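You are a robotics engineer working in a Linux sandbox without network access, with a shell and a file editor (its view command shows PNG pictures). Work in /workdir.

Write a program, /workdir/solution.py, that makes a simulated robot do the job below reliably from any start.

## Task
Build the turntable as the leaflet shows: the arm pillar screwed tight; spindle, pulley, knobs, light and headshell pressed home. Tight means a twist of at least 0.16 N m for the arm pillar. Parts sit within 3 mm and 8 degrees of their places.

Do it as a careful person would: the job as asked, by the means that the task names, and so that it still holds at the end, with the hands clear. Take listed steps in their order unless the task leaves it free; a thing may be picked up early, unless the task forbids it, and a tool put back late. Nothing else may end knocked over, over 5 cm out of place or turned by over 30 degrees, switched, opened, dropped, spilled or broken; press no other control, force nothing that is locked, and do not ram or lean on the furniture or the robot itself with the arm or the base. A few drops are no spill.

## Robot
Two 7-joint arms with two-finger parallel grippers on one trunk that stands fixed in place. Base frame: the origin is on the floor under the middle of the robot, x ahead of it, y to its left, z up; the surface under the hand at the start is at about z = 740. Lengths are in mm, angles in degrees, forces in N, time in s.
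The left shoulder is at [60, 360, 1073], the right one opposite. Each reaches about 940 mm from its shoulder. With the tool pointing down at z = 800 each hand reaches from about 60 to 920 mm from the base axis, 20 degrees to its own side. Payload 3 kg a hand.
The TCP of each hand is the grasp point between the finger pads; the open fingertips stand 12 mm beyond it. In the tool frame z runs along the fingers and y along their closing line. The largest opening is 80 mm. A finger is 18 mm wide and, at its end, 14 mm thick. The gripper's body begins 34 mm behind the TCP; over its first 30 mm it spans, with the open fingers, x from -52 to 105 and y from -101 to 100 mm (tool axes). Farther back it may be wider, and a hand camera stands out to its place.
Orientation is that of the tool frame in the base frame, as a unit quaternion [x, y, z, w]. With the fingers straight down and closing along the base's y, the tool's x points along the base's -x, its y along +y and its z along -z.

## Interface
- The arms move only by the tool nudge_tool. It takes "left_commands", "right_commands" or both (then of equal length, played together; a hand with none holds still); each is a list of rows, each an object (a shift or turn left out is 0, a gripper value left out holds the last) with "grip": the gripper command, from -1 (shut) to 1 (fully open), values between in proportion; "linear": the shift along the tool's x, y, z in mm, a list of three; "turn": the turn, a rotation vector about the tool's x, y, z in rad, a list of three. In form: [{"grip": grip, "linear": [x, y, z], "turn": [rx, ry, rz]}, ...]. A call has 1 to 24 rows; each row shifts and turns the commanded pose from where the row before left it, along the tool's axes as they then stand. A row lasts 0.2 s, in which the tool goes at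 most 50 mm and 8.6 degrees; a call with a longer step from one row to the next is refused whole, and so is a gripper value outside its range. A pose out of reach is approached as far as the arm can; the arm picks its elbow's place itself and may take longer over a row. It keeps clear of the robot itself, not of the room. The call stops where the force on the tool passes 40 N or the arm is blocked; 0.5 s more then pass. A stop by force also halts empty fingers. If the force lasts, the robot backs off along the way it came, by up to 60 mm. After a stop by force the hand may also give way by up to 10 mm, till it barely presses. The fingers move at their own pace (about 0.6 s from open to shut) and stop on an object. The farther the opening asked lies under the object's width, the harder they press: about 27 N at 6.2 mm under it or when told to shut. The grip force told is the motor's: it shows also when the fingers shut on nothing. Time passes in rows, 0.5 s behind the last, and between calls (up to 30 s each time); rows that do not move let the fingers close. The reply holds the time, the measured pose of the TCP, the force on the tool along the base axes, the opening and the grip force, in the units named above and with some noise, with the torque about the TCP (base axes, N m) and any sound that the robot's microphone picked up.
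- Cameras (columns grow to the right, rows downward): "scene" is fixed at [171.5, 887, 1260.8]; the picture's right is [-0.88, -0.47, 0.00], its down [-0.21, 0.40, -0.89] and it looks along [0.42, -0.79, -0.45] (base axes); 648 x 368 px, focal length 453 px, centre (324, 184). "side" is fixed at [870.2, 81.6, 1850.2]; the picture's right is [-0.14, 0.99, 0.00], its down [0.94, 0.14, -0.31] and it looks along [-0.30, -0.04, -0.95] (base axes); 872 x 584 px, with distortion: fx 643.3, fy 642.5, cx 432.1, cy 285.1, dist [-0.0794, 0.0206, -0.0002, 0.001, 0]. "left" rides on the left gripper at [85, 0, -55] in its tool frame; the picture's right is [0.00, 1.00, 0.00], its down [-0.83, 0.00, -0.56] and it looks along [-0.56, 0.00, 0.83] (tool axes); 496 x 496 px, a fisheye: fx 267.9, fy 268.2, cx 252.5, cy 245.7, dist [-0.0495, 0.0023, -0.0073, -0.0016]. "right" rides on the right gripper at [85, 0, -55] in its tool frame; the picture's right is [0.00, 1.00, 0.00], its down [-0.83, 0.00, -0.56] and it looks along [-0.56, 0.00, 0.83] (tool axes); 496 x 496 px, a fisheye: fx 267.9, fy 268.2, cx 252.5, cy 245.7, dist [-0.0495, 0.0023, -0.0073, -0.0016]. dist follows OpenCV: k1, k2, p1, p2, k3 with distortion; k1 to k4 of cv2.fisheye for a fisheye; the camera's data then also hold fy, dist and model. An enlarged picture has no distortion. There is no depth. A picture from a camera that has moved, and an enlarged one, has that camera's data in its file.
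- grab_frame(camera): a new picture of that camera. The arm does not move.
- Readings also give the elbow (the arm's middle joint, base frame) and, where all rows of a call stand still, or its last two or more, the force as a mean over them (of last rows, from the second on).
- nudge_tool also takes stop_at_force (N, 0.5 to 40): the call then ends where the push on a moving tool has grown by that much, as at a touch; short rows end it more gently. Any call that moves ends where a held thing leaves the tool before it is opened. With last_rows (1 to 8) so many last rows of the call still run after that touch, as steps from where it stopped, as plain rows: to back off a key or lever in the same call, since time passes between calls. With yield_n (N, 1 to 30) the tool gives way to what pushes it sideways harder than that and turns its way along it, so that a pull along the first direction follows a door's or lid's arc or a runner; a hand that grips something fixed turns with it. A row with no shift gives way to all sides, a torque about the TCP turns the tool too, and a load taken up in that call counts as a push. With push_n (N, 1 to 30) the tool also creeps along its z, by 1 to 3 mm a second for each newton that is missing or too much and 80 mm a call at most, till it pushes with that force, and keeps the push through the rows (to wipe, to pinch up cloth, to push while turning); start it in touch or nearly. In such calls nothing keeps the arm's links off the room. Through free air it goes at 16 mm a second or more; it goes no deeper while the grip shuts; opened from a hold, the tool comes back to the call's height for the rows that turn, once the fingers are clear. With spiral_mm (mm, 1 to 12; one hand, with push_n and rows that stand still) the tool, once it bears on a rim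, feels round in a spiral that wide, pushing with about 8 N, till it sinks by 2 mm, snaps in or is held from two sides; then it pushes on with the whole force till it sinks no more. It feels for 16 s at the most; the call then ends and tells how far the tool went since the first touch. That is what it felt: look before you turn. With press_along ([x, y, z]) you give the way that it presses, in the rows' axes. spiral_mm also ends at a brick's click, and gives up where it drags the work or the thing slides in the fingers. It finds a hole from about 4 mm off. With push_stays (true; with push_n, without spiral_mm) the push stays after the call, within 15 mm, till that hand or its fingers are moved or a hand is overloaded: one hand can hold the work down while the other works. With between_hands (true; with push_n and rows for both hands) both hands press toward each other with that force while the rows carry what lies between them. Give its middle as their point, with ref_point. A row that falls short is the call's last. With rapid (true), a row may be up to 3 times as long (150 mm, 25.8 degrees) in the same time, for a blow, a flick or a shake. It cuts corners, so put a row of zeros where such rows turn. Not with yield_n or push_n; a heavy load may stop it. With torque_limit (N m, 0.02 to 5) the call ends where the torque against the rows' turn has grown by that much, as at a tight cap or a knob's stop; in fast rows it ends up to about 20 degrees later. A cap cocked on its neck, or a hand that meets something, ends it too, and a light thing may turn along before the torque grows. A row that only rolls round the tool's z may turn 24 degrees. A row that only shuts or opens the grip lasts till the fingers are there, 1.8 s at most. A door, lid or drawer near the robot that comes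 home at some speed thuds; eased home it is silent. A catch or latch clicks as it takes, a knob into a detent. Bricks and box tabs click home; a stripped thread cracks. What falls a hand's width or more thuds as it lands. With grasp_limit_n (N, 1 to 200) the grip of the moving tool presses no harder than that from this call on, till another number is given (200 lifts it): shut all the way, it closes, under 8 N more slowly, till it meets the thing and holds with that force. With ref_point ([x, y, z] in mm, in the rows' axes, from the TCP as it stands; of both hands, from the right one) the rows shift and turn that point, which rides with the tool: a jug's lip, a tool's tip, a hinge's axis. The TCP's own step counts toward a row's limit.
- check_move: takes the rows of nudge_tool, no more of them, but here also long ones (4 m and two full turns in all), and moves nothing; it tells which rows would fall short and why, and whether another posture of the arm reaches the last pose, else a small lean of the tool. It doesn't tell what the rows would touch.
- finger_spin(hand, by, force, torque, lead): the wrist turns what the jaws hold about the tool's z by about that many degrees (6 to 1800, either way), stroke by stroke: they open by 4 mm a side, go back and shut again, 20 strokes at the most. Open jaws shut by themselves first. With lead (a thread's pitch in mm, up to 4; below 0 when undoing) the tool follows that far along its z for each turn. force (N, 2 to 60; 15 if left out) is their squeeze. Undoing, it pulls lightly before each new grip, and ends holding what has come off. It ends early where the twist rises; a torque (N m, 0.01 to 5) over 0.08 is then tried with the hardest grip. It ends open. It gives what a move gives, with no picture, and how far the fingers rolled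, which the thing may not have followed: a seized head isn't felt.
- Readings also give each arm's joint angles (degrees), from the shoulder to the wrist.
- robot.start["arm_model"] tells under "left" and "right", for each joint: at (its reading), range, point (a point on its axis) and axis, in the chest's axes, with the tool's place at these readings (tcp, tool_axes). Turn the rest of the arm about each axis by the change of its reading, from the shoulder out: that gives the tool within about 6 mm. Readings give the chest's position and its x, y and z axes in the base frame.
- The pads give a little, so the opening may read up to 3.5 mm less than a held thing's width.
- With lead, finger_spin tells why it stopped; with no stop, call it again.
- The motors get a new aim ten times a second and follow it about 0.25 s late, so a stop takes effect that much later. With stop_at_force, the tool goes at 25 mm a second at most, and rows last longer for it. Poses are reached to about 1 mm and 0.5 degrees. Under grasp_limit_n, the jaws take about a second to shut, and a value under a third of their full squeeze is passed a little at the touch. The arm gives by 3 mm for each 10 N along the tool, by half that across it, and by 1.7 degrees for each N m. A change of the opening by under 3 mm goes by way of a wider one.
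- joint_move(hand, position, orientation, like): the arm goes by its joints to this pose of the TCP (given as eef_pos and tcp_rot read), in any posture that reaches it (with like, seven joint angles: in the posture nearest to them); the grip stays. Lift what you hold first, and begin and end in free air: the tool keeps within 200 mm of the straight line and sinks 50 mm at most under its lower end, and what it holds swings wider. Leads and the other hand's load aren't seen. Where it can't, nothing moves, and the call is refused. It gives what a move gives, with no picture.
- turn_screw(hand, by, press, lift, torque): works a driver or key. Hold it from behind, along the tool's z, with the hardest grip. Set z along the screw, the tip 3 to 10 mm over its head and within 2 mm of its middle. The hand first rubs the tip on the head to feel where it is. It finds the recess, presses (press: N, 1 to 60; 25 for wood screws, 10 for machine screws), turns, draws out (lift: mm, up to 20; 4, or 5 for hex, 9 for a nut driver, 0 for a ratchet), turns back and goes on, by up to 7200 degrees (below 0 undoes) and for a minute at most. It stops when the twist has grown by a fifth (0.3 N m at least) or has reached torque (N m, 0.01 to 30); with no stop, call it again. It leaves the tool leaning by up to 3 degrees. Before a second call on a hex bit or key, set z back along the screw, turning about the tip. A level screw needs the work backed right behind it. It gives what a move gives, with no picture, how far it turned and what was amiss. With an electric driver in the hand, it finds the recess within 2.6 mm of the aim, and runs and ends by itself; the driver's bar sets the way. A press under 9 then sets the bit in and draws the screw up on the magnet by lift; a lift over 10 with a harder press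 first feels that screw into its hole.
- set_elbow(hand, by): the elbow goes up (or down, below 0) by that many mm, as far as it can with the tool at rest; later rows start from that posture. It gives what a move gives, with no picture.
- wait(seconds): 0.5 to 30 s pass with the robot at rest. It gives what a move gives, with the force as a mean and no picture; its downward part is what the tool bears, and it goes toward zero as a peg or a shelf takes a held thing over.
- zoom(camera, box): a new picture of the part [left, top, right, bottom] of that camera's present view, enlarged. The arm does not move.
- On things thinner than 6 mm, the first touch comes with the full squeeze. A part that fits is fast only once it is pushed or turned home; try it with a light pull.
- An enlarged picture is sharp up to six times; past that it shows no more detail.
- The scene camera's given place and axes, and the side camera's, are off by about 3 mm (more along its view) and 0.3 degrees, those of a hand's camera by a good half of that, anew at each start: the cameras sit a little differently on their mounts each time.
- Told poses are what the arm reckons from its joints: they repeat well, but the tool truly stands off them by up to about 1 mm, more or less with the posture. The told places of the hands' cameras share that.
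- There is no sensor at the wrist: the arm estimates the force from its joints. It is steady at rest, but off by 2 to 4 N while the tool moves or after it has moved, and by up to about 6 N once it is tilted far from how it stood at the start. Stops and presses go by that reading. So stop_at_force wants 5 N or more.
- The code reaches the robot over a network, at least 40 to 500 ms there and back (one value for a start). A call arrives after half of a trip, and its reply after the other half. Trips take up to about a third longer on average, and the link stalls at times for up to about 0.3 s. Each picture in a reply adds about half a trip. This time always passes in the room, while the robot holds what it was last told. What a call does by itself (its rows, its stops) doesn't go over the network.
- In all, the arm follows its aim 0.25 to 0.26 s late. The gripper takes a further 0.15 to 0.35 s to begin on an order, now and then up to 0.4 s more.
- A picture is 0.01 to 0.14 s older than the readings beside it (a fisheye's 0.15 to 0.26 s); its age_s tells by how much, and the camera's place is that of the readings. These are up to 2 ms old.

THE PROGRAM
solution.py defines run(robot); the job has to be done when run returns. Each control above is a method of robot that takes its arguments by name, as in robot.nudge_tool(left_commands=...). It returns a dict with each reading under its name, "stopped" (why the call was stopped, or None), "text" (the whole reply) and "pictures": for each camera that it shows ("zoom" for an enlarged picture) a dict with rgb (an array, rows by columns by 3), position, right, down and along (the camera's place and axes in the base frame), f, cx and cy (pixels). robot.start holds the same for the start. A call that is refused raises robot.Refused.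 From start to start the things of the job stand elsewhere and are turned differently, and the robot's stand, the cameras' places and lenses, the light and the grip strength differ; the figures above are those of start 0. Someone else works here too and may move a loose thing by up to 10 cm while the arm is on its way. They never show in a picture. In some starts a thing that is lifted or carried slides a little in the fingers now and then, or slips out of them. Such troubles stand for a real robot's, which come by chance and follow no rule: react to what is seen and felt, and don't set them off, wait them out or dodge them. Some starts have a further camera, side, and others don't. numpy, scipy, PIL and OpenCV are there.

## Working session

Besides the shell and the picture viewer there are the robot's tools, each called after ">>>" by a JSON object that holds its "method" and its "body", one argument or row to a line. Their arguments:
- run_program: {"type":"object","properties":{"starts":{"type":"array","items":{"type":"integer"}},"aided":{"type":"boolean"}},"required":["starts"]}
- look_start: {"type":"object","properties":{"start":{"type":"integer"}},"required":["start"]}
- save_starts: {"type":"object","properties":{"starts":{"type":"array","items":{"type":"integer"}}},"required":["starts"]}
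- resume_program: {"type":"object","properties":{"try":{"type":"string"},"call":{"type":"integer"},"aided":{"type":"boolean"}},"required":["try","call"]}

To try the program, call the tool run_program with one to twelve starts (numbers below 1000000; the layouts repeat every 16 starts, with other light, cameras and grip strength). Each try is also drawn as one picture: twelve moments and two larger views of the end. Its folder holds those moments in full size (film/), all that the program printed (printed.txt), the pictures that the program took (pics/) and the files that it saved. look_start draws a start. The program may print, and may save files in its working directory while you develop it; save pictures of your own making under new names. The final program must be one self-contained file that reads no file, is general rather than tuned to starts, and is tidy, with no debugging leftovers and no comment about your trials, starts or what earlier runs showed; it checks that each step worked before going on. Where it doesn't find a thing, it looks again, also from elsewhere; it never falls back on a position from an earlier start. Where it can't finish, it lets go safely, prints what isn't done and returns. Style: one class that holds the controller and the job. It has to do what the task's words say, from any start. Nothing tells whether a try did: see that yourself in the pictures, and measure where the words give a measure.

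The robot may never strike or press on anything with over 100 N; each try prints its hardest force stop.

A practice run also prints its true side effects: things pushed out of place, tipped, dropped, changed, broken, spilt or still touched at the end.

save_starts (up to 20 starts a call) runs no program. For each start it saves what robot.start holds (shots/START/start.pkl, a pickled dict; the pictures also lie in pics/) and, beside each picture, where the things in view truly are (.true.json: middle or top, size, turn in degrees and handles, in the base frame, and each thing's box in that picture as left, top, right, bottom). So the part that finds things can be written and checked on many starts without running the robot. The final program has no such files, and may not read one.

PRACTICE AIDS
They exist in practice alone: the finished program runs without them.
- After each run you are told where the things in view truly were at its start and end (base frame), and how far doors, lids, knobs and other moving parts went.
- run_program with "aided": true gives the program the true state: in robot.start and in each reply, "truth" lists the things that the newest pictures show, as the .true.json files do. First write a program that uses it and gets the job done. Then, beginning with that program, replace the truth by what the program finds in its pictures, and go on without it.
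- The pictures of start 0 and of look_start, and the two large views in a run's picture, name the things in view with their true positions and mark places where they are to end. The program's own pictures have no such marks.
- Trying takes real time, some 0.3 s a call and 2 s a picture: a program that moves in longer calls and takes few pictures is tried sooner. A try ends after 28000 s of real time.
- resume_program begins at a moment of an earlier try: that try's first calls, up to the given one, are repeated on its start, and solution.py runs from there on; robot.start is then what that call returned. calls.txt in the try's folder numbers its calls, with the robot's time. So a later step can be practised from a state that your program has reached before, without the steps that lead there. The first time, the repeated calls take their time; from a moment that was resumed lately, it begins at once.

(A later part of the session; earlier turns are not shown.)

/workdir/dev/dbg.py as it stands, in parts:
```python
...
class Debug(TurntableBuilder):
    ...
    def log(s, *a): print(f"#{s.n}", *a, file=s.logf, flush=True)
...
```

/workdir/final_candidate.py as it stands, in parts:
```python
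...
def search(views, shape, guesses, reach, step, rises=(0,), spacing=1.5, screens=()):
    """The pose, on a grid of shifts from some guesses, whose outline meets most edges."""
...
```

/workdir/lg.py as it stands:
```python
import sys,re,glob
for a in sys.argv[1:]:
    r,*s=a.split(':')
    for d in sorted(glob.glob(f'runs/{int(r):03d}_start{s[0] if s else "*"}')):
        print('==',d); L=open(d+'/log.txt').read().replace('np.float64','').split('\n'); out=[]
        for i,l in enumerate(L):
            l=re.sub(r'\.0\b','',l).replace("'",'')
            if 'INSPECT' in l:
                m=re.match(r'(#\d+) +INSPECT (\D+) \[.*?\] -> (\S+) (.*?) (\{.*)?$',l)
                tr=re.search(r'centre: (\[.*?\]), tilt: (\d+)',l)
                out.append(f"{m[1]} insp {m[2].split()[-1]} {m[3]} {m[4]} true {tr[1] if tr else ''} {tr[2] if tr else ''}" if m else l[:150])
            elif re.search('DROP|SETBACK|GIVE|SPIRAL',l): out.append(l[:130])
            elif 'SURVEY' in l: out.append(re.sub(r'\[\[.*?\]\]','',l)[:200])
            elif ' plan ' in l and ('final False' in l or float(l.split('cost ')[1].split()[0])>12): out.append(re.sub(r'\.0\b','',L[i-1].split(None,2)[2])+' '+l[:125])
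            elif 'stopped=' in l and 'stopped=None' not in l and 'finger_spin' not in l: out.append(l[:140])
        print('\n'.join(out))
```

>>> {"method": "run_program", "body": {
  "starts": [7,8,10,11,28,14,15],
  "aided": true
}}

```text
start 7: the program ran to its end; ended at 1340 s after 745 calls; force stops 0; side effects: none; picture: runs/021_start7/film.png
truly, at the start (base frame, mm): turntable plinth middle [655.0, 53.0, 769.0], turned -90.0 degrees; idler wheel middle [869.0, 360.0, 747.0], turned 89.0 degrees; platter middle [568.0, 324.0, 760.0], turned -75.0 degrees; record weight middle [667.0, -334.0, 751.0], turned 80.0 degrees; arm rest middle [601.0, -151.0, 781.0], turned -93.0 degrees; tonearm middle [608.0, -212.0, 773.0], turned -93.0 degrees; counterweight middle [654.0, -272.0, 751.0], turned -89.0 degrees; spindle middle [443.0, 59.0, 776.0], turned 102.0 degrees; motor pulley middle [727.0, 256.0, 748.0], turned -129.0 degrees; arm pillar middle [762.0, -238.0, 766.0], turned 19.0 degrees; headshell middle [467.0, -276.0, 750.0], turned -114.0 degrees; stylus light middle [436.0, 7.0, 765.0], turned -45.0 degrees; volume knob middle [777.0, 405.0, 749.0], turned -167.0 degrees; pitch knob middle [741.0, 340.0, 749.0], turned 21.0 degrees; turntable parts holder middle [599.0, -181.0, 757.0], turned -93.0 degrees; leaflet middle [879.0, 71.0, 873.0], turned -90.0 degrees
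truly, at the end (base frame, mm): turntable plinth middle [654.0, 53.0, 769.0], turned -90.0 degrees; idler wheel middle [713.0, 122.0, 792.0], turned 111.0 degrees; platter middle [662.0, 94.0, 807.0], turned -104.0 degrees; record weight middle [662.0, 93.0, 838.0], turned 92.0 degrees; arm rest middle [637.0, -47.0, 805.0], turned -90.0 degrees; tonearm middle [682.0, -47.0, 831.0], turned -90.0 degrees; counterweight middle [741.0, -47.0, 832.0], turned -90.0 degrees; spindle middle [662.0, 93.0, 804.0], turned 91.0 degrees; motor pulley middle [687.0, 136.0, 792.0], turned -139.0 degrees; arm pillar middle [712.0, -47.0, 810.0], turned 35.0 degrees; headshell middle [593.0, -47.0, 827.0], turned -90.0 degrees; stylus light middle [565.0, 33.0, 799.0], turned -55.0 degrees; volume knob middle [575.0, 173.0, 793.0], turned 167.0 degrees; pitch knob middle [573.0, -9.0, 793.0], turned -36.0 degrees; yellow filter middle [535.0, 555.0, 748.0], turned -90.0 degrees; red filter middle [565.0, 620.0, 748.0], turned -90.0 degrees
Setback: the platter has slipped from the left hand.
Setback: the record weight has slipped from the right hand.
The turntable is built.

start 8: the program ran to its end; ended at 1113 s after 671 calls; force stops 0; side effects: none; picture: runs/021_start8/film.png
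truly, at the start (base frame, mm): turntable plinth middle [478.0, 66.0, 769.0], turned 178.0 degrees; idler wheel middle [760.0, 374.0, 747.0], turned 33.0 degrees; platter middle [490.0, 388.0, 760.0], turned -90.0 degrees; record weight middle [498.0, -286.0, 751.0], turned -140.0 degrees; arm rest middle [583.0, -92.0, 781.0], turned -89.0 degrees; tonearm middle [594.0, -152.0, 773.0], turned -89.0 degrees; counterweight middle [616.0, -241.0, 751.0], turned -115.0 degrees; spindle middle [666.0, 150.0, 776.0], turned -25.0 degrees; motor pulley middle [676.0, 206.0, 748.0], turned -154.0 degrees; arm pillar middle [763.0, 34.0, 766.0], turned -5.0 degrees; headshell middle [495.0, -218.0, 750.0], turned -82.0 degrees; stylus light middle [747.0, -83.0, 765.0], turned 110.0 degrees; volume knob middle [728.0, 141.0, 749.0], turned -43.0 degrees; pitch knob middle [585.0, 269.0, 749.0], turned 124.0 degrees; turntable parts holder middle [584.0, -122.0, 757.0], turned -89.0 degrees; leaflet middle [909.0, 110.0, 873.0], turned -90.0 degrees
truly, at the end (base frame, mm): turntable plinth middle [477.0, 67.0, 769.0], turned 178.0 degrees; idler wheel middle [545.0, 6.0, 792.0], turned -51.0 degrees; platter middle [517.0, 58.0, 807.0], turned -128.0 degrees; record weight middle [518.0, 57.0, 838.0], turned -122.0 degrees; arm rest middle [378.0, 86.0, 805.0], turned -2.0 degrees; tonearm middle [376.0, 42.0, 831.0], turned 179.0 degrees; counterweight middle [375.0, -19.0, 832.0], turned -1.0 degrees; spindle middle [517.0, 57.0, 804.0], turned -45.0 degrees; motor pulley middle [560.0, 31.0, 792.0], turned -95.0 degrees; arm pillar middle [376.0, 12.0, 810.0], turned -51.0 degrees; headshell middle [378.0, 131.0, 828.0], turned 179.0 degrees; stylus light middle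 [460.0, 156.0, 799.0], turned 136.0 degrees; volume knob middle [600.0, 142.0, 793.0], turned -87.0 degrees; pitch knob middle [418.0, 149.0, 793.0], turned -177.0 degrees; yellow filter middle [535.0, 605.0, 748.0], turned -90.0 degrees; red filter middle [565.0, 670.0, 748.0], turned -90.0 degrees
Setback: the platter is not where it was.
The turntable is built.

start 10: the program ran to its end; ended at 2049 s after 975 calls; force stops 0; side effects: none; picture: runs/021_start10/film.png
truly, at the start (base frame, mm): turntable plinth middle [614.0, 89.0, 769.0], turned 175.0 degrees; idler wheel middle [815.0, 157.0, 747.0], turned -28.0 degrees; platter middle [499.0, 334.0, 760.0], turned 63.0 degrees; record weight middle [462.0, -176.0, 751.0], turned -88.0 degrees; arm rest middle [683.0, -106.0, 781.0], turned -93.0 degrees; tonearm middle [689.0, -166.0, 773.0], turned -93.0 degrees; counterweight middle [597.0, -267.0, 751.0], turned -102.0 degrees; spindle middle [836.0, -163.0, 776.0], turned -132.0 degrees; motor pulley middle [600.0, 495.0, 748.0], turned 168.0 degrees; arm pillar middle [536.0, -183.0, 766.0], turned 116.0 degrees; headshell middle [666.0, -231.0, 750.0], turned -76.0 degrees; stylus light middle [684.0, -283.0, 765.0], turned -50.0 degrees; volume knob middle [687.0, 244.0, 749.0], turned 108.0 degrees; pitch knob middle [756.0, 266.0, 749.0], turned 56.0 degrees; turntable parts holder middle [681.0, -136.0, 757.0], turned -93.0 degrees; leaflet middle [959.0, 110.0, 873.0], turned -90.0 degrees
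truly, at the end (base frame, mm): turntable plinth middle [606.0, 115.0, 769.0], turned 164.0 degrees; idler wheel middle [656.0, 40.0, 792.0], turned -137.0 degrees; platter middle [642.0, 97.0, 807.0], turned 32.0 degrees; record weight middle [642.0, 96.0, 838.0], turned -79.0 degrees; arm rest middle [482.0, 171.0, 790.0], turned 166.0 degrees; tonearm middle [476.0, 112.0, 830.0], turned -146.0 degrees; counterweight middle [492.0, 44.0, 795.0], turned 164.0 degrees; spindle middle [642.0, 96.0, 804.0], turned -102.0 degrees; motor pulley middle [677.0, 60.0, 792.0], turned 73.0 degrees; arm pillar middle [494.0, 86.0, 810.0], turned 134.0 degrees; headshell middle [427.0, 185.0, 821.0], turned -146.0 degrees; stylus light middle [611.0, 206.0, 799.0], turned -23.0 degrees; volume knob middle [743.0, 158.0, 793.0], turned 167.0 degrees; pitch knob middle [568.0, 210.0, 793.0], turned 123.0 degrees; yellow filter middle [585.0, 605.0, 748.0], turned -90.0 degrees; red filter middle [615.0, 670.0, 748.0], turned -90.0 degrees
Setback: the record weight has slipped from the right hand.
Setback: the counterweight does not sit in its seat.
Setback: the counterweight does not sit in its seat.
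Setback: the counterweight has slipped from the right hand.
The turntable is built.

start 11: the program ran to its end; ended at 1035 s after 686 calls; force stops 0; side effects: none; picture: runs/021_start11/film.png
truly, at the start (base frame, mm): turntable plinth middle [586.0, 69.0, 769.0], turned -88.0 degrees; idler wheel middle [840.0, 348.0, 747.0], turned -115.0 degrees; platter middle [603.0, 315.0, 760.0], turned -90.0 degrees; record weight middle [465.0, -148.0, 751.0], turned 44.0 degrees; arm rest middle [646.0, -122.0, 781.0], turned -93.0 degrees; tonearm middle [652.0, -183.0, 773.0], turned -93.0 degrees; counterweight middle [706.0, -259.0, 751.0], turned -67.0 degrees; spindle middle [853.0, -283.0, 776.0], turned 131.0 degrees; motor pulley middle [741.0, 119.0, 748.0], turned -3.0 degrees; arm pillar middle [793.0, -355.0, 766.0], turned -172.0 degrees; headshell middle [549.0, -291.0, 750.0], turned -70.0 degrees; stylus light middle [385.0, -148.0, 765.0], turned -154.0 degrees; volume knob middle [711.0, 456.0, 749.0], turned -109.0 degrees; pitch knob middle [770.0, 268.0, 749.0], turned -174.0 degrees; turntable parts holder middle [644.0, -152.0, 757.0], turned -93.0 degrees; leaflet middle [895.0, -11.0, 873.0], turned -92.0 degrees
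truly, at the end (base frame, mm): turntable plinth middle [592.0, 66.0, 769.0], turned -85.0 degrees; idler wheel middle [644.0, 139.0, 792.0], turned -145.0 degrees; platter middle [597.0, 106.0, 807.0], turned -112.0 degrees; record weight middle [596.0, 106.0, 838.0], turned 62.0 degrees; arm rest middle [583.0, -36.0, 805.0], turned -84.0 degrees; tonearm middle [628.0, -32.0, 831.0], turned -83.0 degrees; counterweight middle [684.0, -25.0, 832.0], turned -84.0 degrees; spindle middle [596.0, 106.0, 804.0], turned 142.0 degrees; motor pulley middle [618.0, 152.0, 792.0], turned -47.0 degrees; arm pillar middle [658.0, -29.0, 810.0], turned -137.0 degrees; headshell middle [539.0, -43.0, 827.0], turned -82.0 degrees; stylus light middle [505.0, 39.0, 799.0], turned -135.0 degrees; volume knob middle [503.0, 179.0, 793.0], turned -146.0 degrees; pitch knob middle [516.0, -3.0, 793.0], turned 124.0 degrees; yellow filter middle [535.0, 555.0, 748.0], turned -90.0 degrees; red filter middle [565.0, 620.0, 748.0], turned -90.0 degrees
Setback: the headshell does not go in.
Setback: the headshell does not go in.
The turntable is built.

start 28: the program ran to its end; ended at 2344 s after 1267 calls; force stops 0; side effects: none; picture: runs/021_start28/film.png
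truly, at the start (base frame, mm): turntable plinth middle [615.0, 73.0, 769.0], turned -7.0 degrees; idler wheel middle [816.0, 377.0, 747.0], turned 94.0 degrees; platter middle [520.0, 350.0, 760.0], turned -121.0 degrees; record weight middle [911.0, -315.0, 751.0], turned 108.0 degrees; arm rest middle [594.0, -130.0, 781.0], turned -109.0 degrees; tonearm middle [583.0, -190.0, 773.0], turned -109.0 degrees; counterweight middle [674.0, -317.0, 751.0], turned -91.0 degrees; spindle middle [896.0, -252.0, 776.0], turned -46.0 degrees; motor pulley middle [660.0, 267.0, 748.0], turned -83.0 degrees; arm pillar middle [560.0, -368.0, 766.0], turned -78.0 degrees; headshell middle [459.0, -276.0, 750.0], turned -78.0 degrees; stylus light middle [810.0, -334.0, 765.0], turned -80.0 degrees; volume knob middle [710.0, 345.0, 749.0], turned 89.0 degrees; pitch knob middle [669.0, 319.0, 749.0], turned 30.0 degrees; turntable parts holder middle [584.0, -159.0, 757.0], turned -109.0 degrees; leaflet middle [888.0, 41.0, 873.0], turned -88.0 degrees
truly, at the end (base frame, mm): turntable plinth middle [612.0, 72.0, 769.0], turned -8.0 degrees; idler wheel middle [551.0, 138.0, 792.0], turned 32.0 degrees; platter middle [573.0, 84.0, 807.0], turned -144.0 degrees; record weight middle [573.0, 84.0, 838.0], turned 165.0 degrees; arm rest middle [709.0, 42.0, 805.0], turned 172.0 degrees; tonearm middle [715.0, 86.0, 831.0], turned -7.0 degrees; counterweight middle [758.0, 196.0, 751.0], turned 55.0 degrees; spindle middle [573.0, 85.0, 804.0], turned -39.0 degrees; motor pulley middle [534.0, 115.0, 792.0], turned -102.0 degrees; arm pillar middle [719.0, 116.0, 810.0], turned -177.0 degrees; headshell middle [704.0, -4.0, 827.0], turned -7.0 degrees; stylus light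 middle [620.0, -19.0, 799.0], turned -63.0 degrees; volume knob middle [483.0, 9.0, 793.0], turned 26.0 degrees; pitch knob middle [663.0, -17.0, 793.0], turned -114.0 degrees; yellow filter middle [535.0, 555.0, 748.0], turned -90.0 degrees; red filter middle [565.0, 620.0, 748.0], turned -90.0 degrees
Setback: the stylus light has slipped from the right hand.
Setback: the arm pillar does not get tight.
Setback: the record weight is not where it was.
Setback: the record weight is not where it was.
Setback: the tonearm has slipped from the left hand.
Setback: the right hand did not get where it should: it fell short.
Setback: the right hand did not get where it should: it fell short.
Setback: the right hand did not get where it should: it fell short.
Setback: the right hand did not get where it should: it fell short.
Setback: the right hand did not get where it should: it fell short.
Setback: the right hand did not get where it should: it fell short.
Setback: the counterweight has slipped from the left hand.
Setback: the counterweight has slipped from the left hand.
Setback: there is no way to take the counterweight to its seat.
Not fitted: counterweight.

start 14: the program ran to its end; ended at 1135 s after 672 calls; force stops 0; side effects: none; picture: runs/021_start14/film.png
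truly, at the start (base frame, mm): turntable plinth middle [464.0, 175.0, 769.0], turned -78.0 degrees; idler wheel middle [693.0, 410.0, 747.0], turned 117.0 degrees; platter middle [562.0, 475.0, 760.0], turned 176.0 degrees; record weight middle [784.0, -220.0, 751.0], turned 131.0 degrees; arm rest middle [608.0, -32.0, 781.0], turned -91.0 degrees; tonearm middle [617.0, -93.0, 773.0], turned -91.0 degrees; counterweight middle [547.0, -227.0, 751.0], turned -73.0 degrees; spindle middle [764.0, 131.0, 776.0], turned -136.0 degrees; motor pulley middle [710.0, 543.0, 748.0], turned 74.0 degrees; arm pillar middle [748.0, -85.0, 766.0], turned 79.0 degrees; headshell middle [664.0, -189.0, 750.0], turned -121.0 degrees; stylus light middle [750.0, -157.0, 765.0], turned 120.0 degrees; volume knob middle [626.0, 271.0, 749.0], turned 44.0 degrees; pitch knob middle [712.0, 275.0, 749.0], turned 132.0 degrees; turntable parts holder middle [608.0, -62.0, 757.0], turned -91.0 degrees; leaflet middle [911.0, 153.0, 873.0], turned -92.0 degrees
truly, at the end (base frame, mm): turntable plinth middle [462.0, 174.0, 769.0], turned -78.0 degrees; idler wheel middle [504.0, 254.0, 792.0], turned 96.0 degrees; platter middle [462.0, 215.0, 807.0], turned 137.0 degrees; record weight middle [462.0, 215.0, 838.0], turned 173.0 degrees; arm rest middle [467.0, 73.0, 805.0], turned -78.0 degrees; tonearm middle [510.0, 82.0, 831.0], turned -78.0 degrees; counterweight middle [567.0, 95.0, 832.0], turned -77.0 degrees; spindle middle [462.0, 215.0, 804.0], turned -159.0 degrees; motor pulley middle [477.0, 263.0, 792.0], turned 44.0 degrees; arm pillar middle [540.0, 89.0, 810.0], turned 48.0 degrees; headshell middle [423.0, 64.0, 827.0], turned -78.0 degrees; stylus light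 middle [380.0, 136.0, 799.0], turned 155.0 degrees; volume knob middle [360.0, 275.0, 793.0], turned 23.0 degrees; pitch knob middle [396.0, 97.0, 793.0], turned 95.0 degrees; yellow filter middle [535.0, 655.0, 748.0], turned -90.0 degrees; red filter middle [565.0, 720.0, 748.0], turned -90.0 degrees
Setback: the arm pillar is not where it was.
The turntable is built.

start 15: the program ran to its end; ended at 1660 s after 798 calls; force stops 0; side effects: none; picture: runs/021_start15/film.png
truly, at the start (base frame, mm): turntable plinth middle [620.0, 10.0, 769.0], turned -90.0 degrees; idler wheel middle [658.0, 197.0, 747.0], turned -150.0 degrees; platter middle [566.0, 330.0, 760.0], turned -90.0 degrees; record weight middle [861.0, -268.0, 751.0], turned -86.0 degrees; arm rest middle [664.0, -206.0, 781.0], turned -92.0 degrees; tonearm middle [672.0, -266.0, 773.0], turned -92.0 degrees; counterweight middle [699.0, -368.0, 751.0], turned -89.0 degrees; spindle middle [465.0, -190.0, 776.0], turned 75.0 degrees; motor pulley middle [713.0, 393.0, 748.0], turned -125.0 degrees; arm pillar middle [447.0, -360.0, 766.0], turned -145.0 degrees; headshell middle [462.0, -277.0, 750.0], turned -122.0 degrees; stylus light middle [407.0, -37.0, 765.0], turned 40.0 degrees; volume knob middle [760.0, 89.0, 749.0], turned -148.0 degrees; pitch knob middle [739.0, 218.0, 749.0], turned 112.0 degrees; turntable parts holder middle [663.0, -236.0, 757.0], turned -92.0 degrees
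truly, at the end (base frame, mm): turntable plinth middle [619.0, 10.0, 769.0], turned -90.0 degrees; idler wheel middle [678.0, 79.0, 792.0], turned -111.0 degrees; platter middle [627.0, 51.0, 807.0], turned -116.0 degrees; record weight middle [627.0, 50.0, 838.0], turned -64.0 degrees; arm rest middle [602.0, -90.0, 805.0], turned -90.0 degrees; tonearm middle [646.0, -90.0, 831.0], turned -90.0 degrees; counterweight middle [703.0, -90.0, 832.0], turned -90.0 degrees; spindle middle [627.0, 50.0, 804.0], turned 89.0 degrees; motor pulley middle [652.0, 94.0, 792.0], turned -158.0 degrees; arm pillar middle [677.0, -90.0, 810.0], turned -115.0 degrees; headshell middle [557.0, -90.0, 827.0], turned -89.0 degrees; stylus light middle [530.0, -9.0, 799.0], turned 39.0 degrees; volume knob middle [540.0, 131.0, 793.0], turned 179.0 degrees; pitch knob middle [538.0, -51.0, 793.0], turned -2.0 degrees; yellow filter middle [535.0, 505.0, 748.0], turned -90.0 degrees; blue filter middle [535.0, 640.0, 748.0], turned -90.0 degrees
Setback: the headshell is not to be seen.
Setback: the headshell is not to be seen.
The turntable is built.
```

```bash
cd /workdir && python3 lg.py 21:10 21:11 21:28 21:15 | grep -v "stopped in row 2 (.* hand): it sank"
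```

```text
== runs/021_start10
#49 SURVEY 151s  doubtful [] missing [] off []
#126   SPIRAL [[0.2, 1.4, -12.3]]
#347   SPIRAL [[-0.9, 0, -5.6]]
#472   nudge_tool stopped=stopped in row 8 (right hand): the held thing left the tool; the commanded pose is now the measured one heard=None
#473 SETBACK the record weight has slipped from the right hand
#514 SURVEY 60s  doubtful [] missing [] off []
#519 insp weight 0.71 ([468.2, -177.4, 751.1], 0) true [467, -177, 751] 0
#599   SPIRAL [[0.2, -0.3, -0.2]]
#639   SPIRAL [[-0.3, -8.7, 0]]
#681   SPIRAL [[1.7, 0.5, 1.4]]
#701 SETBACK the counterweight does not sit in its seat
#742 SURVEY 28s  doubtful [] missing [] off [(arm rest, [5.7, 0.3, -3.6]), (headshell, [16.1, -1.7, -5.6])]
#747 insp counterweight 0.61 ([550.8, -79.4, 750.8], 0) true [549, -79, 751] 90
#784   SPIRAL [[-0.9, 0.2, -0.2]]
#805 SETBACK the counterweight does not sit in its seat
#847 SURVEY 26s  doubtful [] missing [] off [(arm rest, [19.6, 0.2, -6.3]), (headshell, [59.3, -0.9, 5.9])]
#854 insp counterweight 0.59 ([545.6, -78.9, 751.4], 180) true [546, -79, 751] 90
lean 180 -> 100 width 22 open 36 #854   plan right cost 9.4 final False [58, 30, 0] [158, -50, -0] [-0, -5.8, -3.4] [546, -79, 762] [450, -96, 752]
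#872   nudge_tool stopped=stopped in row 12 (right hand): the held thing left the tool; the commanded pose is now the measured one heard=Non
#873 SETBACK the counterweight has slipped from the right hand
#916 SURVEY 24s  doubtful [] missing [] off [(arm rest, [19.4, 0.7, -6.2]), (headshell, [59.1, -0.5, 5.9])]
#923 insp counterweight 0.47 ([545.5, -81.3, 751.5], 0) true [545, -81, 751] 90
#962   SPIRAL [[3.2, 4.4, 0.8]]
== runs/021_start11
#49 SURVEY 153s  doubtful [stylus light] missing [] off []
#85   SPIRAL [[-2, 0.9, -0.9]]
#130   SPIRAL [[-2.8, 2.6, -14.1]]
#194 insp light 0.76 ([385.5, -148.1, 766.3], 0) true [385, -148, 765] 0
#318   SPIRAL [[-1.2, 1.8, -9.6]]
#581   SPIRAL [[0.1, -2.1, 0.4]]
#593 SETBACK the headshell does not go in
#616 SETBACK the headshell does not go in
== runs/021_start28
#49 SURVEY 165s  doubtful [counterweight] missing [] off []
#127   SPIRAL [[0.1, 0.4, -11.7]]
lean 0 -> 0 width 8 open 32 #134   plan right cost 17.6 final True [50, 20, 0] [59, 20, 0] [0, 0, 53.4] [897, -251, 740] [576, 86, 768]
#199   nudge_tool stopped=stopped in row 22 (right hand): the held thing left the tool; the commanded pose is now the measured one heard=Non
#200 SETBACK the stylus light has slipped from the right hand
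#241 SURVEY 50s  doubtful [stylus light, volume knob] missing [stylus light] off []
#246 insp light 0.50 ([766.5, -187.5, 747.3], 90) true [765, -189, 747] 90
lean 90 -> 90 width 14 open 28 #246   plan right cost 7.9 final False [56, -0, 0] [-180, -0, 0] [-11, 0, 27] [752, -209, 747] [806, -280, 747]
#289 insp light 0.63 ([783, -277.4, 746.8], 90) true [782, -279, 747] 90
lean 90 -> 0 width 14 open 28 #289   plan right cost 16 final True [-180, -45, 0] [40, 45, 0] [-9.3, 0, 45] [808, -277, 747] [623, -17, 773]
#384 insp knob 0.46 ([709.3, 344.4, 749.3], 0) true [710, 345, 749] 0
lean 0 -> 0 width 30 open 54 #429   plan right cost 23.5 final False [26, -25, 0] [-118, -25, 0] [0, 0, 22.7] [560, -366, 740] [660, 260, 740]
#473 insp pillar 0.71 ([659.6, 258.9, 766.7], 0) true [660, 260, 766] 0
#516 SETBACK the arm pillar does not get tight
#556 SURVEY 63s  doubtful [arm pillar, tonearm] missing [] off []
#562 insp pillar 0.69 ([718.8, 115.9, 811.6], 0) true [719, 116, 810] 0
lean 0 -> 0 width 31 open 55 #689   plan right cost 15.6 final True [2, 25, 0] [59, 25, 0] [0, 0, 22.2] [913, -313, 737] [574, 85, 827]
#696 SETBACK the record weight is not where it was
#738 SURVEY 41s  doubtful [] missing [] off []
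#744 insp weight 0.57 ([912.9, -314.7, 751.2], 0) true [911, -315, 751] 0
lean 0 -> 0 width 31 open 55 #744   plan right cost 14.1 final True [2, 20, 0] [58, 20, 0] [0, 0, 21.9] [913, -315, 740] [574, 85, 828]
#761 SETBACK the record weight is not where it was
#803 SURVEY 45s  doubtful [headshell] missing [] off []
#809 insp weight 0.65 ([912.9, -314.9, 751.8], 0) true [911, -315, 751] 0
lean 0 -> 0 width 31 open 55 #809   plan right cost 14.1 final True [2, 20, 0] [58, 20, 0] [0, 0, 21.9] [913, -315, 741] [573, 85, 827]
#870   nudge_tool stopped=stopped in row 8 (left hand): the held thing left the tool; the commanded pose is now the measured one heard=None 
#871 SETBACK the tonearm has slipped from the left hand
#912 SURVEY 38s  doubtful [tonearm] missing [] off []
#917 insp tonearm 0.50 ([583.9, -189.9, 772.8], 0) true [583, -191, 773] 90
#1025 SETBACK the right hand did not get where it should: it fell short
#1026 SETBACK the right hand did not get where it should: it fell short
#1027 SETBACK the right hand did not get where it should: it fell short
#1053 insp counterweight 0.66 ([674.9, -315.9, 750.9], 0) true [674, -316, 751] 90
lean 0 -> 0 width 22 open 46 #1053   plan right cost 25.8 final True [-2, 15, 0] [83, 15, -0] [0, 0, 15.9] [675, -316, 740] [722, 144, 821]
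#1067 SETBACK the right hand did not get where it should: it fell short
#1068 SETBACK the right hand did not get where it should: it fell short
#1069 SETBACK the right hand did not get where it should: it fell short
#1095 insp counterweight 0.66 ([676.3, -314.7, 751.1], 0) true [675, -316, 751] 90
lean 0 -> 0 width 22 open 46 #1095   plan right cost 26.6 final False [-2, -35, 0] [180, -35, 0] [0, 0, 17] [676, -315, 740] [560, 320, 740]
#1140 insp counterweight 0.68 ([561.4, 320, 751.7], 0) true [561, 320, 751] 90
#1156   nudge_tool stopped=stopped in row 14 (left hand): the held thing left the tool; the commanded pose is now the measured one heard=thu
#1157 SETBACK the counterweight has slipped from the left hand
#1197 SURVEY 28s  doubtful [counterweight] missing [] off []
#1203 insp counterweight 0.67 ([523.1, 318.7, 751.4], 0) true [523, 319, 751] 90
#1220 SETBACK the counterweight has slipped from the left hand
#1260 SURVEY 23s  doubtful [] missing [] off []
#1266 insp counterweight 0.60 ([758.8, 196.1, 751.2], 0) true [758, 196, 751] 90
#1266 SETBACK there is no way to take the counterweight to its seat
== runs/021_start15
#49 SURVEY 168s  doubtful [headshell] missing [] off []
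#125   SPIRAL [[-3.6, 3.1, -13.7]]
#540 insp headshell 0.17 ([461.2, -277.1, 750.4], 0) true [462, -277, 750] 90
#547 insp headshell 0.09 ([630.4, -279.8, 768], 85) true [462, -277, 750] 90
#552 insp headshell 0.12 ([552.8, -195.2, 750.7], 166) true [462, -277, 750] 90
#557 insp headshell 0.08 ([628.8, -272.4, 769.9], 176) true [462, -277, 750] 90
#562 insp headshell 0.16 ([560.7, -224, 748.5], 85) true [462, -277, 750] 90
#562 SETBACK the headshell is not to be seen
#604 SURVEY 33s  doubtful [] missing [] off []
#611 insp headshell 0.21 ([461.4, -277.4, 750.3], 0) true [462, -277, 750] 90
#619 insp headshell 0.09 ([608, -165.8, 750.4], 166) true [462, -277, 750] 90
#627 insp headshell 0.19 ([461.3, -277.4, 750.2], 0) true [462, -277, 750] 90
#635 insp headshell 0.15 ([602.4, -168.9, 748.5], 85) true [462, -277, 750] 90
#640 insp headshell 0.14 ([766.4, -214.6, 748.5], 85) true [462, -277, 750] 90
#640 SETBACK the headshell is not to be seen
#682 SURVEY 32s  doubtful [] missing [] off []
#689 insp headshell 0.29 ([461.5, -277.8, 750.3], 0) true [462, -277, 750] 90
#696 insp headshell 0.19 ([559.6, -251.5, 748.6], 85) true [462, -277, 750] 90
#704 insp headshell 0.17 ([559.7, -250.3, 748.7], 85) true [462, -277, 750] 90
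```

```bash
cd /workdir && cat fm.py; awk -F'[# ]' '$2>=560 && $2<=702' runs/021_start10/log.txt | cut -c1-230 | grep -v "err \[.*\] tilt 0$" | sed 's/np.float64//g' | grep -v "^#[0-9]* *f[0-9]* \(tonearm\|headshell\|counterweight\):"
```

```text
import sys,cv2,glob,numpy as np
exec(open('/workdir/dev/lib.py').read())
a0=sys.argv[1].split(':'); d=glob.glob(f'/workdir/runs/{int(a0[0]):03d}_'+('start'+a0[1] if len(a0)>1 else '*'))[0]; cols=int(sys.argv[2]); size=int(sys.argv[3]); ims=[]
for a in sys.argv[4:]:
    if a[0]=='p':
        f=glob.glob(f'{d}/pics/{int(a[1:]):03d}_*.png')[0]; im=(255*(cv2.imread(f)[...,::-1]/255.)**.7).astype(np.uint8).copy(); cv2.putText(im,a,(4,20),0,.7,(255,255,0),2); ims.append(im)
    else:
        lo,hi=(a.split('-')*2)[:2] if '-' not in a else a.split('-')
        ims+=[cv2.imread(f'{d}/f{k:03d}.jpg')[...,::-1] for k in range(int(lo),int(hi)+1)]
tile(ims,cols,size,'/workdir/pics/m1.png')
#562   f119 seated record weight: 0.69 at [655.6, 75.6, 827.4] d [-0.2, -0.4, -0.7] rot [-0.1, -0.5, -0.0] err [1.6, -0.4, 0.4] tilt 1
#562 INSTALL tonearm held=False sim 1148 real 1647
#562   0s lean 0 -> 0 width 24 open 48
#562   plan right cost 2.8 final True [176.0, 0.0, -0.0] [86.0, -0.0, 0.0] [0.0, 0.0, 15.0] [720.0, -169.0, 759.0] [512.0, 37.0, 818.0]
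#577   f126 held tonearm: 0.72 at [718.5, -168.8, 758.6] d [-2.4, 0.0, -0.1] rot [-0.2, -0.7, 0.1] err [-1.0, -0.7, -1.4] tilt 90
#577 INSTALL tonearm held=True sim 1173 real 1670
#582   f129 held tonearm: 0.64 at [540.9, 32.2, 876.2] d [0.4, -0.1, -0.6] rot [0.0, -0.0, 0.2] err [2.0, 0.6, 0.2] tilt 91
#598   advance 23.6:0 22.0:-0 20.6:-0 19.0:-1 17.3:-0 16.2:1 15.6:3 15.1:6 14.9:6 14.6:10 13.0:-2 grip 23.0 36.2
#599   SPIRAL [[0.2, -0.3, -0.2]]
#604   advance -0.7:0 -0.7:2 -0.7:4 -0.8:8 -0.8:1 grip 23.0 35.7
#607   f130 seated tonearm: 0.82 at [511.1, 37.1, 818.6] d [-0.5, 0.4, 0.6] rot [0.4, 0.2, 0.7] err [1.2, -0.5, 0.6] tilt 90
#607 INSTALL headshell held=False sim 1245 real 1821
#607   0s lean 0 -> 0 width 18 open 42
#607   plan right cost 6.0 final True [-166.0, 0.0, 0.0] [85.0, 0.0, 0.0] [0.0, -5.0, 18.5] [667.0, -232.0, 739.0] [521.0, 157.0, 817.0]
#622   f137 held headshell: 0.58 at [665.3, -232.5, 738.9] d [-2.1, 0.0, -0.0] rot [0.1, -0.0, -0.2] err [-0.7, -1.5, -1.1] tilt 90
#622 INSTALL headshell held=True sim 1269 real 1846
#627   f140 held headshell: 0.50 at [522.9, 169.4, 850.9] d [-0.0, -0.1, -0.1] rot [0.0, 0.4, -0.1] err [1.9, 0.4, -0.1] tilt 90
#638   advance 14.2:0 13.0:-0 11.5:0 11.0:3 10.6:7 10.6:10 10.7:2 grip 17.3 35.9
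#639   nudge_tool stopped=stopped in row 2 (right hand): it sank and bears again, or is held from two sides; the commanded pose is now the measured one heard=snap  [46.8, 17.3]
#639   SPIRAL [[-0.3, -8.7, 0.0]]
#643   advance 2.0:0 1.9:3 1.8:6 2.0:2 grip 17.3 36.5
#646   f141 seated headshell: 0.49 at [520.5, 158.4, 817.0] d [0.2, -0.3, -0.1] rot [0.0, 0.1, 0.2] err [1.5, 1.4, 0.0] tilt 90
#646 INSTALL counterweight held=False sim 1316 real 1946
#646   0s lean 0 -> 0 width 22 open 46
#646   plan right cost 1.0 final True [-12.0, -0.0, -0.0] [86.0, -0.0, -0.0] [0.0, 0.0, 14.0] [598.0, -269.0, 739.0] [509.0, 9.0, 821.0]
#661   f148 held counterweight: 0.77 at [599.8, -268.5, 739.2] d [0.6, -0.1, -0.1] rot [0.0, 0.6, -0.4] err [2.8, -1.5, -0.8] tilt 90
#661 INSTALL counterweight held=True sim 1340 real 1967
#666   f151 held counterweight: 0.90 at [509.1, -21.8, 885.1] d [0.2, 0.1, -0.4] rot [-0.1, 0.5, 0.1] err [1.1, 1.2, -0.9] tilt 90
#680   advance 30.5:0 28.8:0 27.1:0 25.9:0 23.7:1 22.4:2 22.3:4 22.2:9 22.6:1 grip 21.6 36.2
#681   SPIRAL [[1.7, 0.5, 1.4]]
#698   advance 21.6:0 19.4:4 18.0:5 16.6:4 14.9:4 13.5:5 12.6:5 11.1:6 9.1:4 7.6:5 5.8:4 4.3:5 2.5:4 1.4:6 0.5:6 0.2:6 0.1:1 grip 21.6 36.0
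#701   f152 seated counterweight: 0.13 at [508.5, -0.7, 821.1] d [-0.0, 0.0, -0.0] rot [-0.0, -0.0, -0.1] err [-40.5, 78.3, 81.1] tilt 90
#701 SETBACK the counterweight does not sit in its seat
```

```bash
cd /workdir && awk -F'[# ]' '$2>=575 && $2<=702' runs/021_start10/log.txt | grep plinth | cut -c1-200; python3 fm.py 21:10 4 400 130 140 141 148-152
```

```text
#581   f127 plinth wide: 0.70 at [616.2, 87.3, 784.1] d [0.1, 0.1, -0.0] rot [0.0, 0.0, -0.4] err [2.2, -0.7, 0.1] tilt 0
#581   f128 plinth near: 0.44 at [616.0, 87.2, 784.1] d [-0.2, -0.1, -0.0] rot [-0.0, -0.0, -0.0] err [2.0, -0.8, 0.1] tilt 0
#626   f138 plinth wide: 0.68 at [615.7, 87.0, 784.1] d [-0.2, -0.3, -0.0] rot [-0.0, -0.0, 0.3] err [2.7, -1.0, 0.1] tilt 0
#626   f139 plinth near: 0.42 at [615.6, 87.2, 784.1] d [-0.2, 0.2, -0.0] rot [-0.0, -0.0, 0.0] err [2.6, -0.8, 0.1] tilt 0
#665   f149 plinth wide: 0.65 at [615.9, 86.9, 784.1] d [0.3, -0.3, 0.0] rot [-0.0, 0.0, -0.0] err [2.9, -1.1, 0.1] tilt 0
#665   f150 plinth near: 0.46 at [615.6, 87.4, 784.1] d [-0.3, 0.5, -0.0] rot [-0.0, -0.0, -0.0] err [2.6, -0.6, 0.1] tilt 0
```

View /workdir/pics/m1.png

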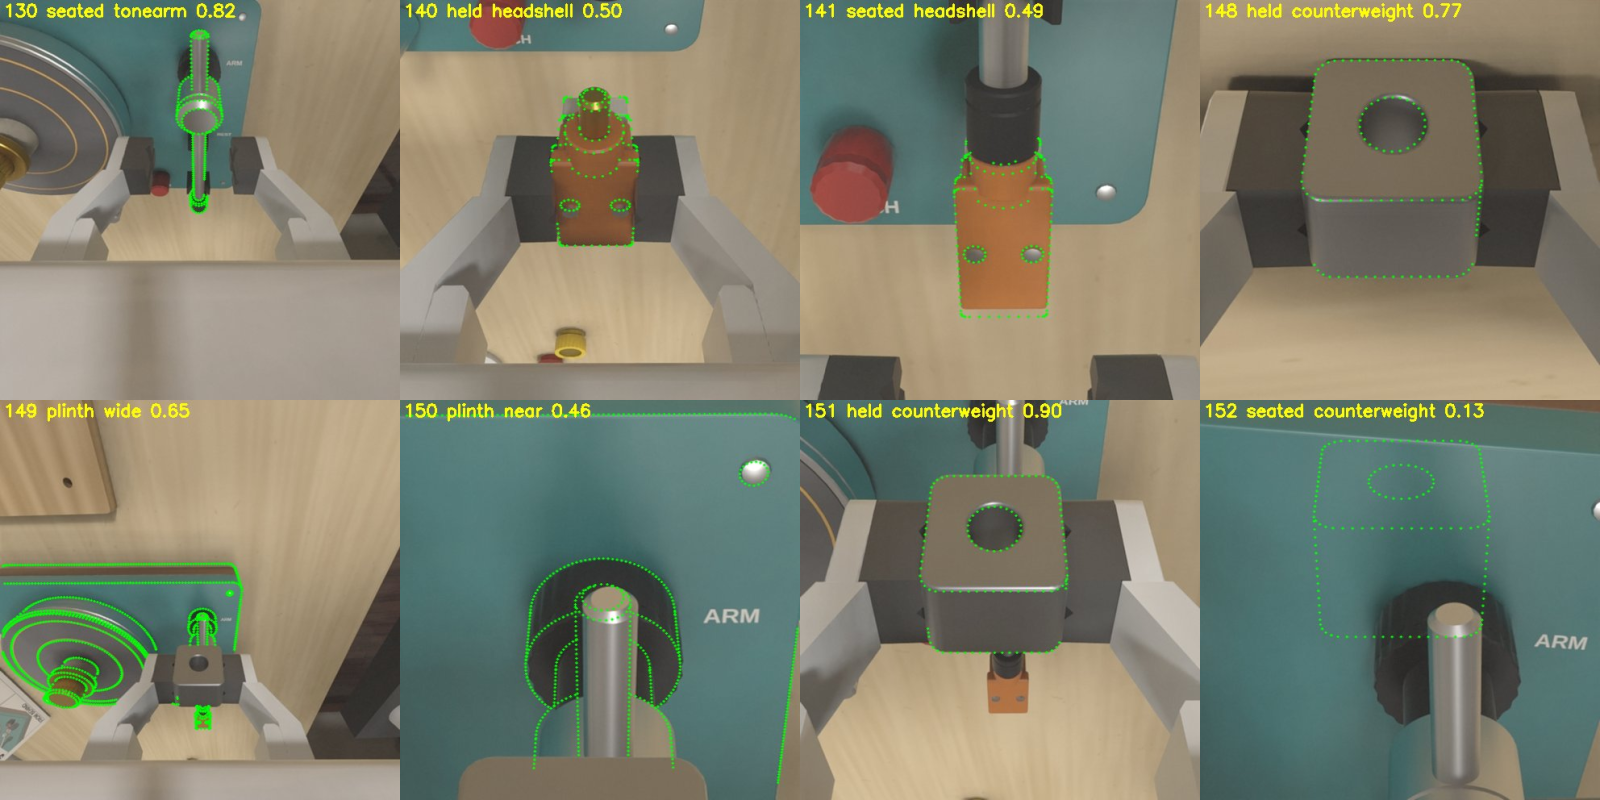

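```bash
cd /workdir && python3 - <<'E'
import glob,re
for d in sorted(glob.glob('runs/01[789]_*')+glob.glob('runs/02*')):
    try: L=open(d+'/log.txt').read().replace('np.float64','').split('\n')
    except: continue
    cur=None; out=[]
    for l in L:
        m=re.search(r'INSTALL (\D+) held=(\w+)',l)
        if m: cur=m[1] if m[2]=='True' else None
        if cur in('headshell','counterweight'):
            if 'advance' in l: out.append(cur[0].upper()+' '+' '.join(l.split('advance')[1].split('grip')[0].split()[2:]))
            if 'SPIRAL' in l: out.append('   sp '+l.split('SPIRAL')[1])
            if 'heard=snap' in l: out.append('   snap')
    print(d[5:]); print('  '+'\n  '.join(out).replace('\n     ',' |'))
E
```

```text
017_start0
     snap
  H 11.4:0 10.0:1 8.3:1 6.7:2 5.6:3 4.5:5 3.9:6 1.8:7 0.1:7 0.8:-1
  C 27.1:1 25.8:1 24.6:2 23.2:2 21.5:2 17.1:2 12.7:2 9.7:2 5.0:1 4.1:1 2.2:2 1.3:1 -0.7:1
017_start2
  
017_start4
  H 11.0:1 9.3:2 8.0:2 6.4:3 5.5:5 4.6:6 3.8:7 3.9:2 |snap |sp  [[-1.7, -3.1, 0.0]]
  H 0.0:6 0.0:1
  C 27.1:1 25.1:1 24.0:1 22.2:0 21.4:1 17.1:2 12.8:1 9.2:2 5.1:1 4.0:1 2.0:2 0.5:2 -0.3:3 0.7:2
017_start6
  
018_start0
     snap
  H 11.2:0 9.1:1 7.9:1 6.7:2 5.6:3 4.0:6 3.4:7 1.6:7 -0.3:5 -1.1:7 -0.5:1
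  C 27.4:0 25.5:1 24.6:1 22.5:1 21.1:0 16.7:0 13.4:1 9.0:1 5.3:1 3.8:1 2.5:1 0.8:1 0.0:1
018_start3
  
019_start12
  
019_start2
     snap
  H 11.8:0 10.4:0 8.5:1 8.2:6 6.0:3 5.1:4 4.2:6 2.6:5 1.2:6 -0.1:4 -0.2:6 -0.1:2
  C 27.3:1 25.4:1 23.9:1 22.3:2 21.1:1 16.8:1 13.1:0 9.4:4 9.0:4 7.2:4 5.7:6 4.6:6 2.7:6 1.2:6 -0.4:5 -0.1:2
019_start5
     snap
  H 10.9:-0 9.4:-0 8.3:-0 6.8:2 6.3:3 5.2:5 3.2:4 1.5:4 1.4:5 1.3:3
  C 26.6:-1 25.4:-0 23.5:0 22.3:-1 20.4:-1 16.9:-0 12.3:-0 8.6:-0 4.7:-1 2.8:-1 1.5:-1 -0.2:-0
019_start9
  
020_start1
  H 11.7:0 9.9:1 8.1:1 7.4:2 5.4:3 4.6:5 4.0:6 3.2:8 3.3:2 |snap |sp  [[-0.4, -3.9, 0.3]]
  H -1.2:6 -1.0:1
  C 27.2:0 25.4:0 24.3:1 22.5:1 20.9:1 16.7:2 12.8:1 9.0:1 4.6:1 3.7:1 2.2:1 1.0:1 -0.3:0
020_start13
  H 11.7:1 10.8:1 8.4:2 7.2:3 5.9:4 4.8:5 4.0:7 3.1:7 3.2:1 |snap |sp  [[-2.6, -0.5, 0.0]]
  H -0.8:8 -0.6:2
  C 27.3:1 25.5:1 24.5:1 22.6:1 21.7:1 17.0:1 13.1:1 9.5:1 5.1:1 4.2:3 2.3:2 1.3:3 -0.2:2 -0.1:1
020_start6
     snap
  H 11.2:-2 9.8:-0 7.9:1 7.4:2 6.2:3 5.0:4 3.7:4 2.1:3 1.1:5 0.8:10 1.1:1
  C 27.1:1 25.9:0 24.6:1 22.9:2 21.7:1 17.5:1 13.1:1 9.2:1 5.6:1 4.1:1 2.8:0 0.4:-1
020_start9
     snap
  H 11.6:0 10.3:-0 8.8:-0 7.7:1 5.9:2 5.0:3 3.7:5 2.4:6 0.9:6 -0.6:6 -0.6:2
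  C 27.5:1 25.9:1 24.5:1 23.1:0 21.8:0 17.1:0 13.9:0 9.8:1 5.3:1 3.9:1 2.5:1 1.3:1 -0.4:1
021_start10
  H 11.5:0 11.0:3 10.6:7 10.6:10 10.7:2 |snap |sp  [[-0.3, -8.7, 0.0]]
  H 1.8:6 2.0:2
  C 27.1:0 25.9:0 23.7:1 22.4:2 22.3:4 22.2:9 22.6:1 |sp  [[1.7, 0.5, 1.4]]
  C 18.0:5 16.6:4 14.9:4 13.5:5 12.6:5 11.1:6 9.1:4 7.6:5 5.8:4 4.3:5 2.5:4 1.4:6 0.5:6 0.2:6 0.1:1
  C 26.7:2 26.4:5 26.2:7 26.1:8 26.0:4 |sp  [[-0.9, 0.2, -0.2]]
  C 24.3:3 22.7:3 21.3:3 20.0:4 18.6:3 16.8:5 15.4:4 13.7:3 9.7:3 8.5:4 6.4:4 6.2:5 3.8:2 1.3:3 0.3:4 0.4:1
  C 26.8:-1 25.2:-0 24.6:-1 22.7:-0 21.4:-0 19.2:4 18.6:6 17.7:9 18.8:3 |sp  [[3.2, 4.4, 0.8]]
  C 10.6:6 9.6:8 11.1:5
021_start11
  H 11.0:0 9.2:-0 8.2:-0 7.7:3 7.4:8 7.6:-0 |sp  [[0.1, -2.1, 0.4]]
  H 6.2:3 4.6:2 2.6:3 1.3:2 0.1:3 -1.7:1 -2.8:1 -4.3:2 -5.5:2
  H 11.0:0 9.8:-0 8.5:0 6.6:-1 5.6:-0 3.8:1 2.3:0 1.2:2 1.1:7 1.1:9 1.3:1 |snap
  H 10.7:0 9.3:1 7.6:0 7.4:3 5.1:2 4.2:4 3.3:5 1.0:5 0.0:5 -1.3:5 -1.3:0
  C 27.4:1 26.1:-0 24.1:0 22.8:0 21.5:1 17.6:0 13.5:1 9.3:2 4.9:1 3.6:1 2.5:1 0.6:1 0.2:1
021_start14
     snap
  H 11.4:-0 10.0:-0 8.2:-1 7.2:0 5.2:2 4.2:4 3.2:5 2.5:6 1.9:6 -0.7:6 -2.1:4 -2.2:7 -2.1:4
  C 26.5:-0 25.4:-0 23.7:0 23.2:3 20.7:-0 17.3:1 12.6:1 8.7:1 4.5:0 3.3:2 2.5:1 0.3:0
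021_start15
     snap
  H 11.3:0 9.9:0 8.0:1 7.3:1 6.0:2 4.4:2 3.7:3 2.4:4 1.1:5 -0.9:4 -1.4:5 -1.4:3
  C 27.4:1 26.1:1 24.4:-0 23.2:1 21.1:2 17.7:2 13.6:0 9.7:1 5.3:2 3.9:1 2.7:2 1.0:2 -0.0:1
021_start28
     snap
  H 10.4:2 9.3:-0 7.5:0 7.1:3 4.9:1 4.5:4 3.4:3 3.1:5 0.3:6 -0.8:6 -0.7:4
  C 13.6:-1 11.3:-0 10.1:-1 8.3:-2 7.2:-2 5.2:-1 4.0:-1 2.8:-1 1.3:-2 0.6:1 0.6:3 0.6:7 0.6:2
  C 13.5:0 11.9:1 10.7:1 8.8:2 7.8:1 6.1:2 5.1:0 3.5:1 2.2:2 0.5:-0 0.4:3 0.4:7 0.4:3
021_start7
  H 11.3:2 8.9:0 7.4:0 6.3:1 6.2:5 6.0:8 6.3:1 |snap |sp  [[4.8, 0.7, -0.3]]
  H -2.8:10 -2.8:2
  C 27.1:-0 25.7:1 24.4:1 22.5:-0 21.4:0 16.7:0 13.1:1 9.4:1 5.2:0 3.6:2 2.2:1 0.2:3 1.1:1
021_start8
     snap
  H 11.4:1 9.9:0 9.0:3 7.0:2 6.3:3 5.1:5 3.9:7 1.8:5 0.5:5 1.1:-0
  C 26.8:0 25.4:0 23.4:1 22.4:1 20.4:0 16.8:0 13.0:1 8.8:-1 5.0:-1 3.7:0 1.8:-1 0.3:0
```

```bash
cd /workdir && ls dev; grep -l revive dev/*.py runs/*/solution.py | head -30; grep -A12 "^def run" dev/res*.py 2>/dev/null | head -40; python3 - <<'E'
import numpy as np,glob
d=np.array([[float(x) for x in l.split()[-2:]] for f in glob.glob('/workdir/runs/021_*/moves.txt') for l in open(f)])
print(np.percentile(d,[10,50,75,90,99],axis=0))
E
```

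```text
R.pkl
base.py
camoff.pkl
dbg.py
drop.py
ed.py
geo.py
lib.py
mont.py
o1.py
o2.py
o3.py
o4.py
o5.py
o6.py
o7.py
o8.py
o9.py
off.py
p0_head.py
p1_geom.py
p2_vis.py
p2b_find.py
p3_models.py
p4_ctl.py
p5_find.py
p5_old.py
p6_plan.py
p7_job.py
p8_run.py
plinth_ba.py
prof.py
prof2.py
sv.py
sv1.py
sv2.py
t1.py
t10.py
t2.py
t3.py
t4.py
t5.py
t6.py
t7.py
t8.py
t9.py
dev/dbg.py
dev/t10.py
dev/t8.py
runs/012_start3/solution.py
runs/013_start3/solution.py
runs/014_start0/solution.py
runs/014_start12/solution.py
runs/014_start2/solution.py
runs/014_start4/solution.py
runs/014_start6/solution.py
runs/014_start9/solution.py
runs/015_start3/solution.py
runs/016_start1/solution.py
runs/016_start8/solution.py
runs/017_start0/solution.py
runs/017_start2/solution.py
runs/017_start4/solution.py
runs/017_start6/solution.py
runs/018_start0/solution.py
runs/018_start3/solution.py
runs/019_start12/solution.py
runs/019_start2/solution.py
runs/019_start5/solution.py
runs/019_start9/solution.py
runs/020_start1/solution.py
runs/020_start13/solution.py
runs/020_start6/solution.py
runs/020_start9/solution.py
runs/021_start10/solution.py
runs/021_start11/solution.py
[[0.4   0.1  ]
 [0.8   0.3  ]
 [1.1   0.4  ]
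 [1.5   0.5  ]
 [3.979 0.7  ]]
```

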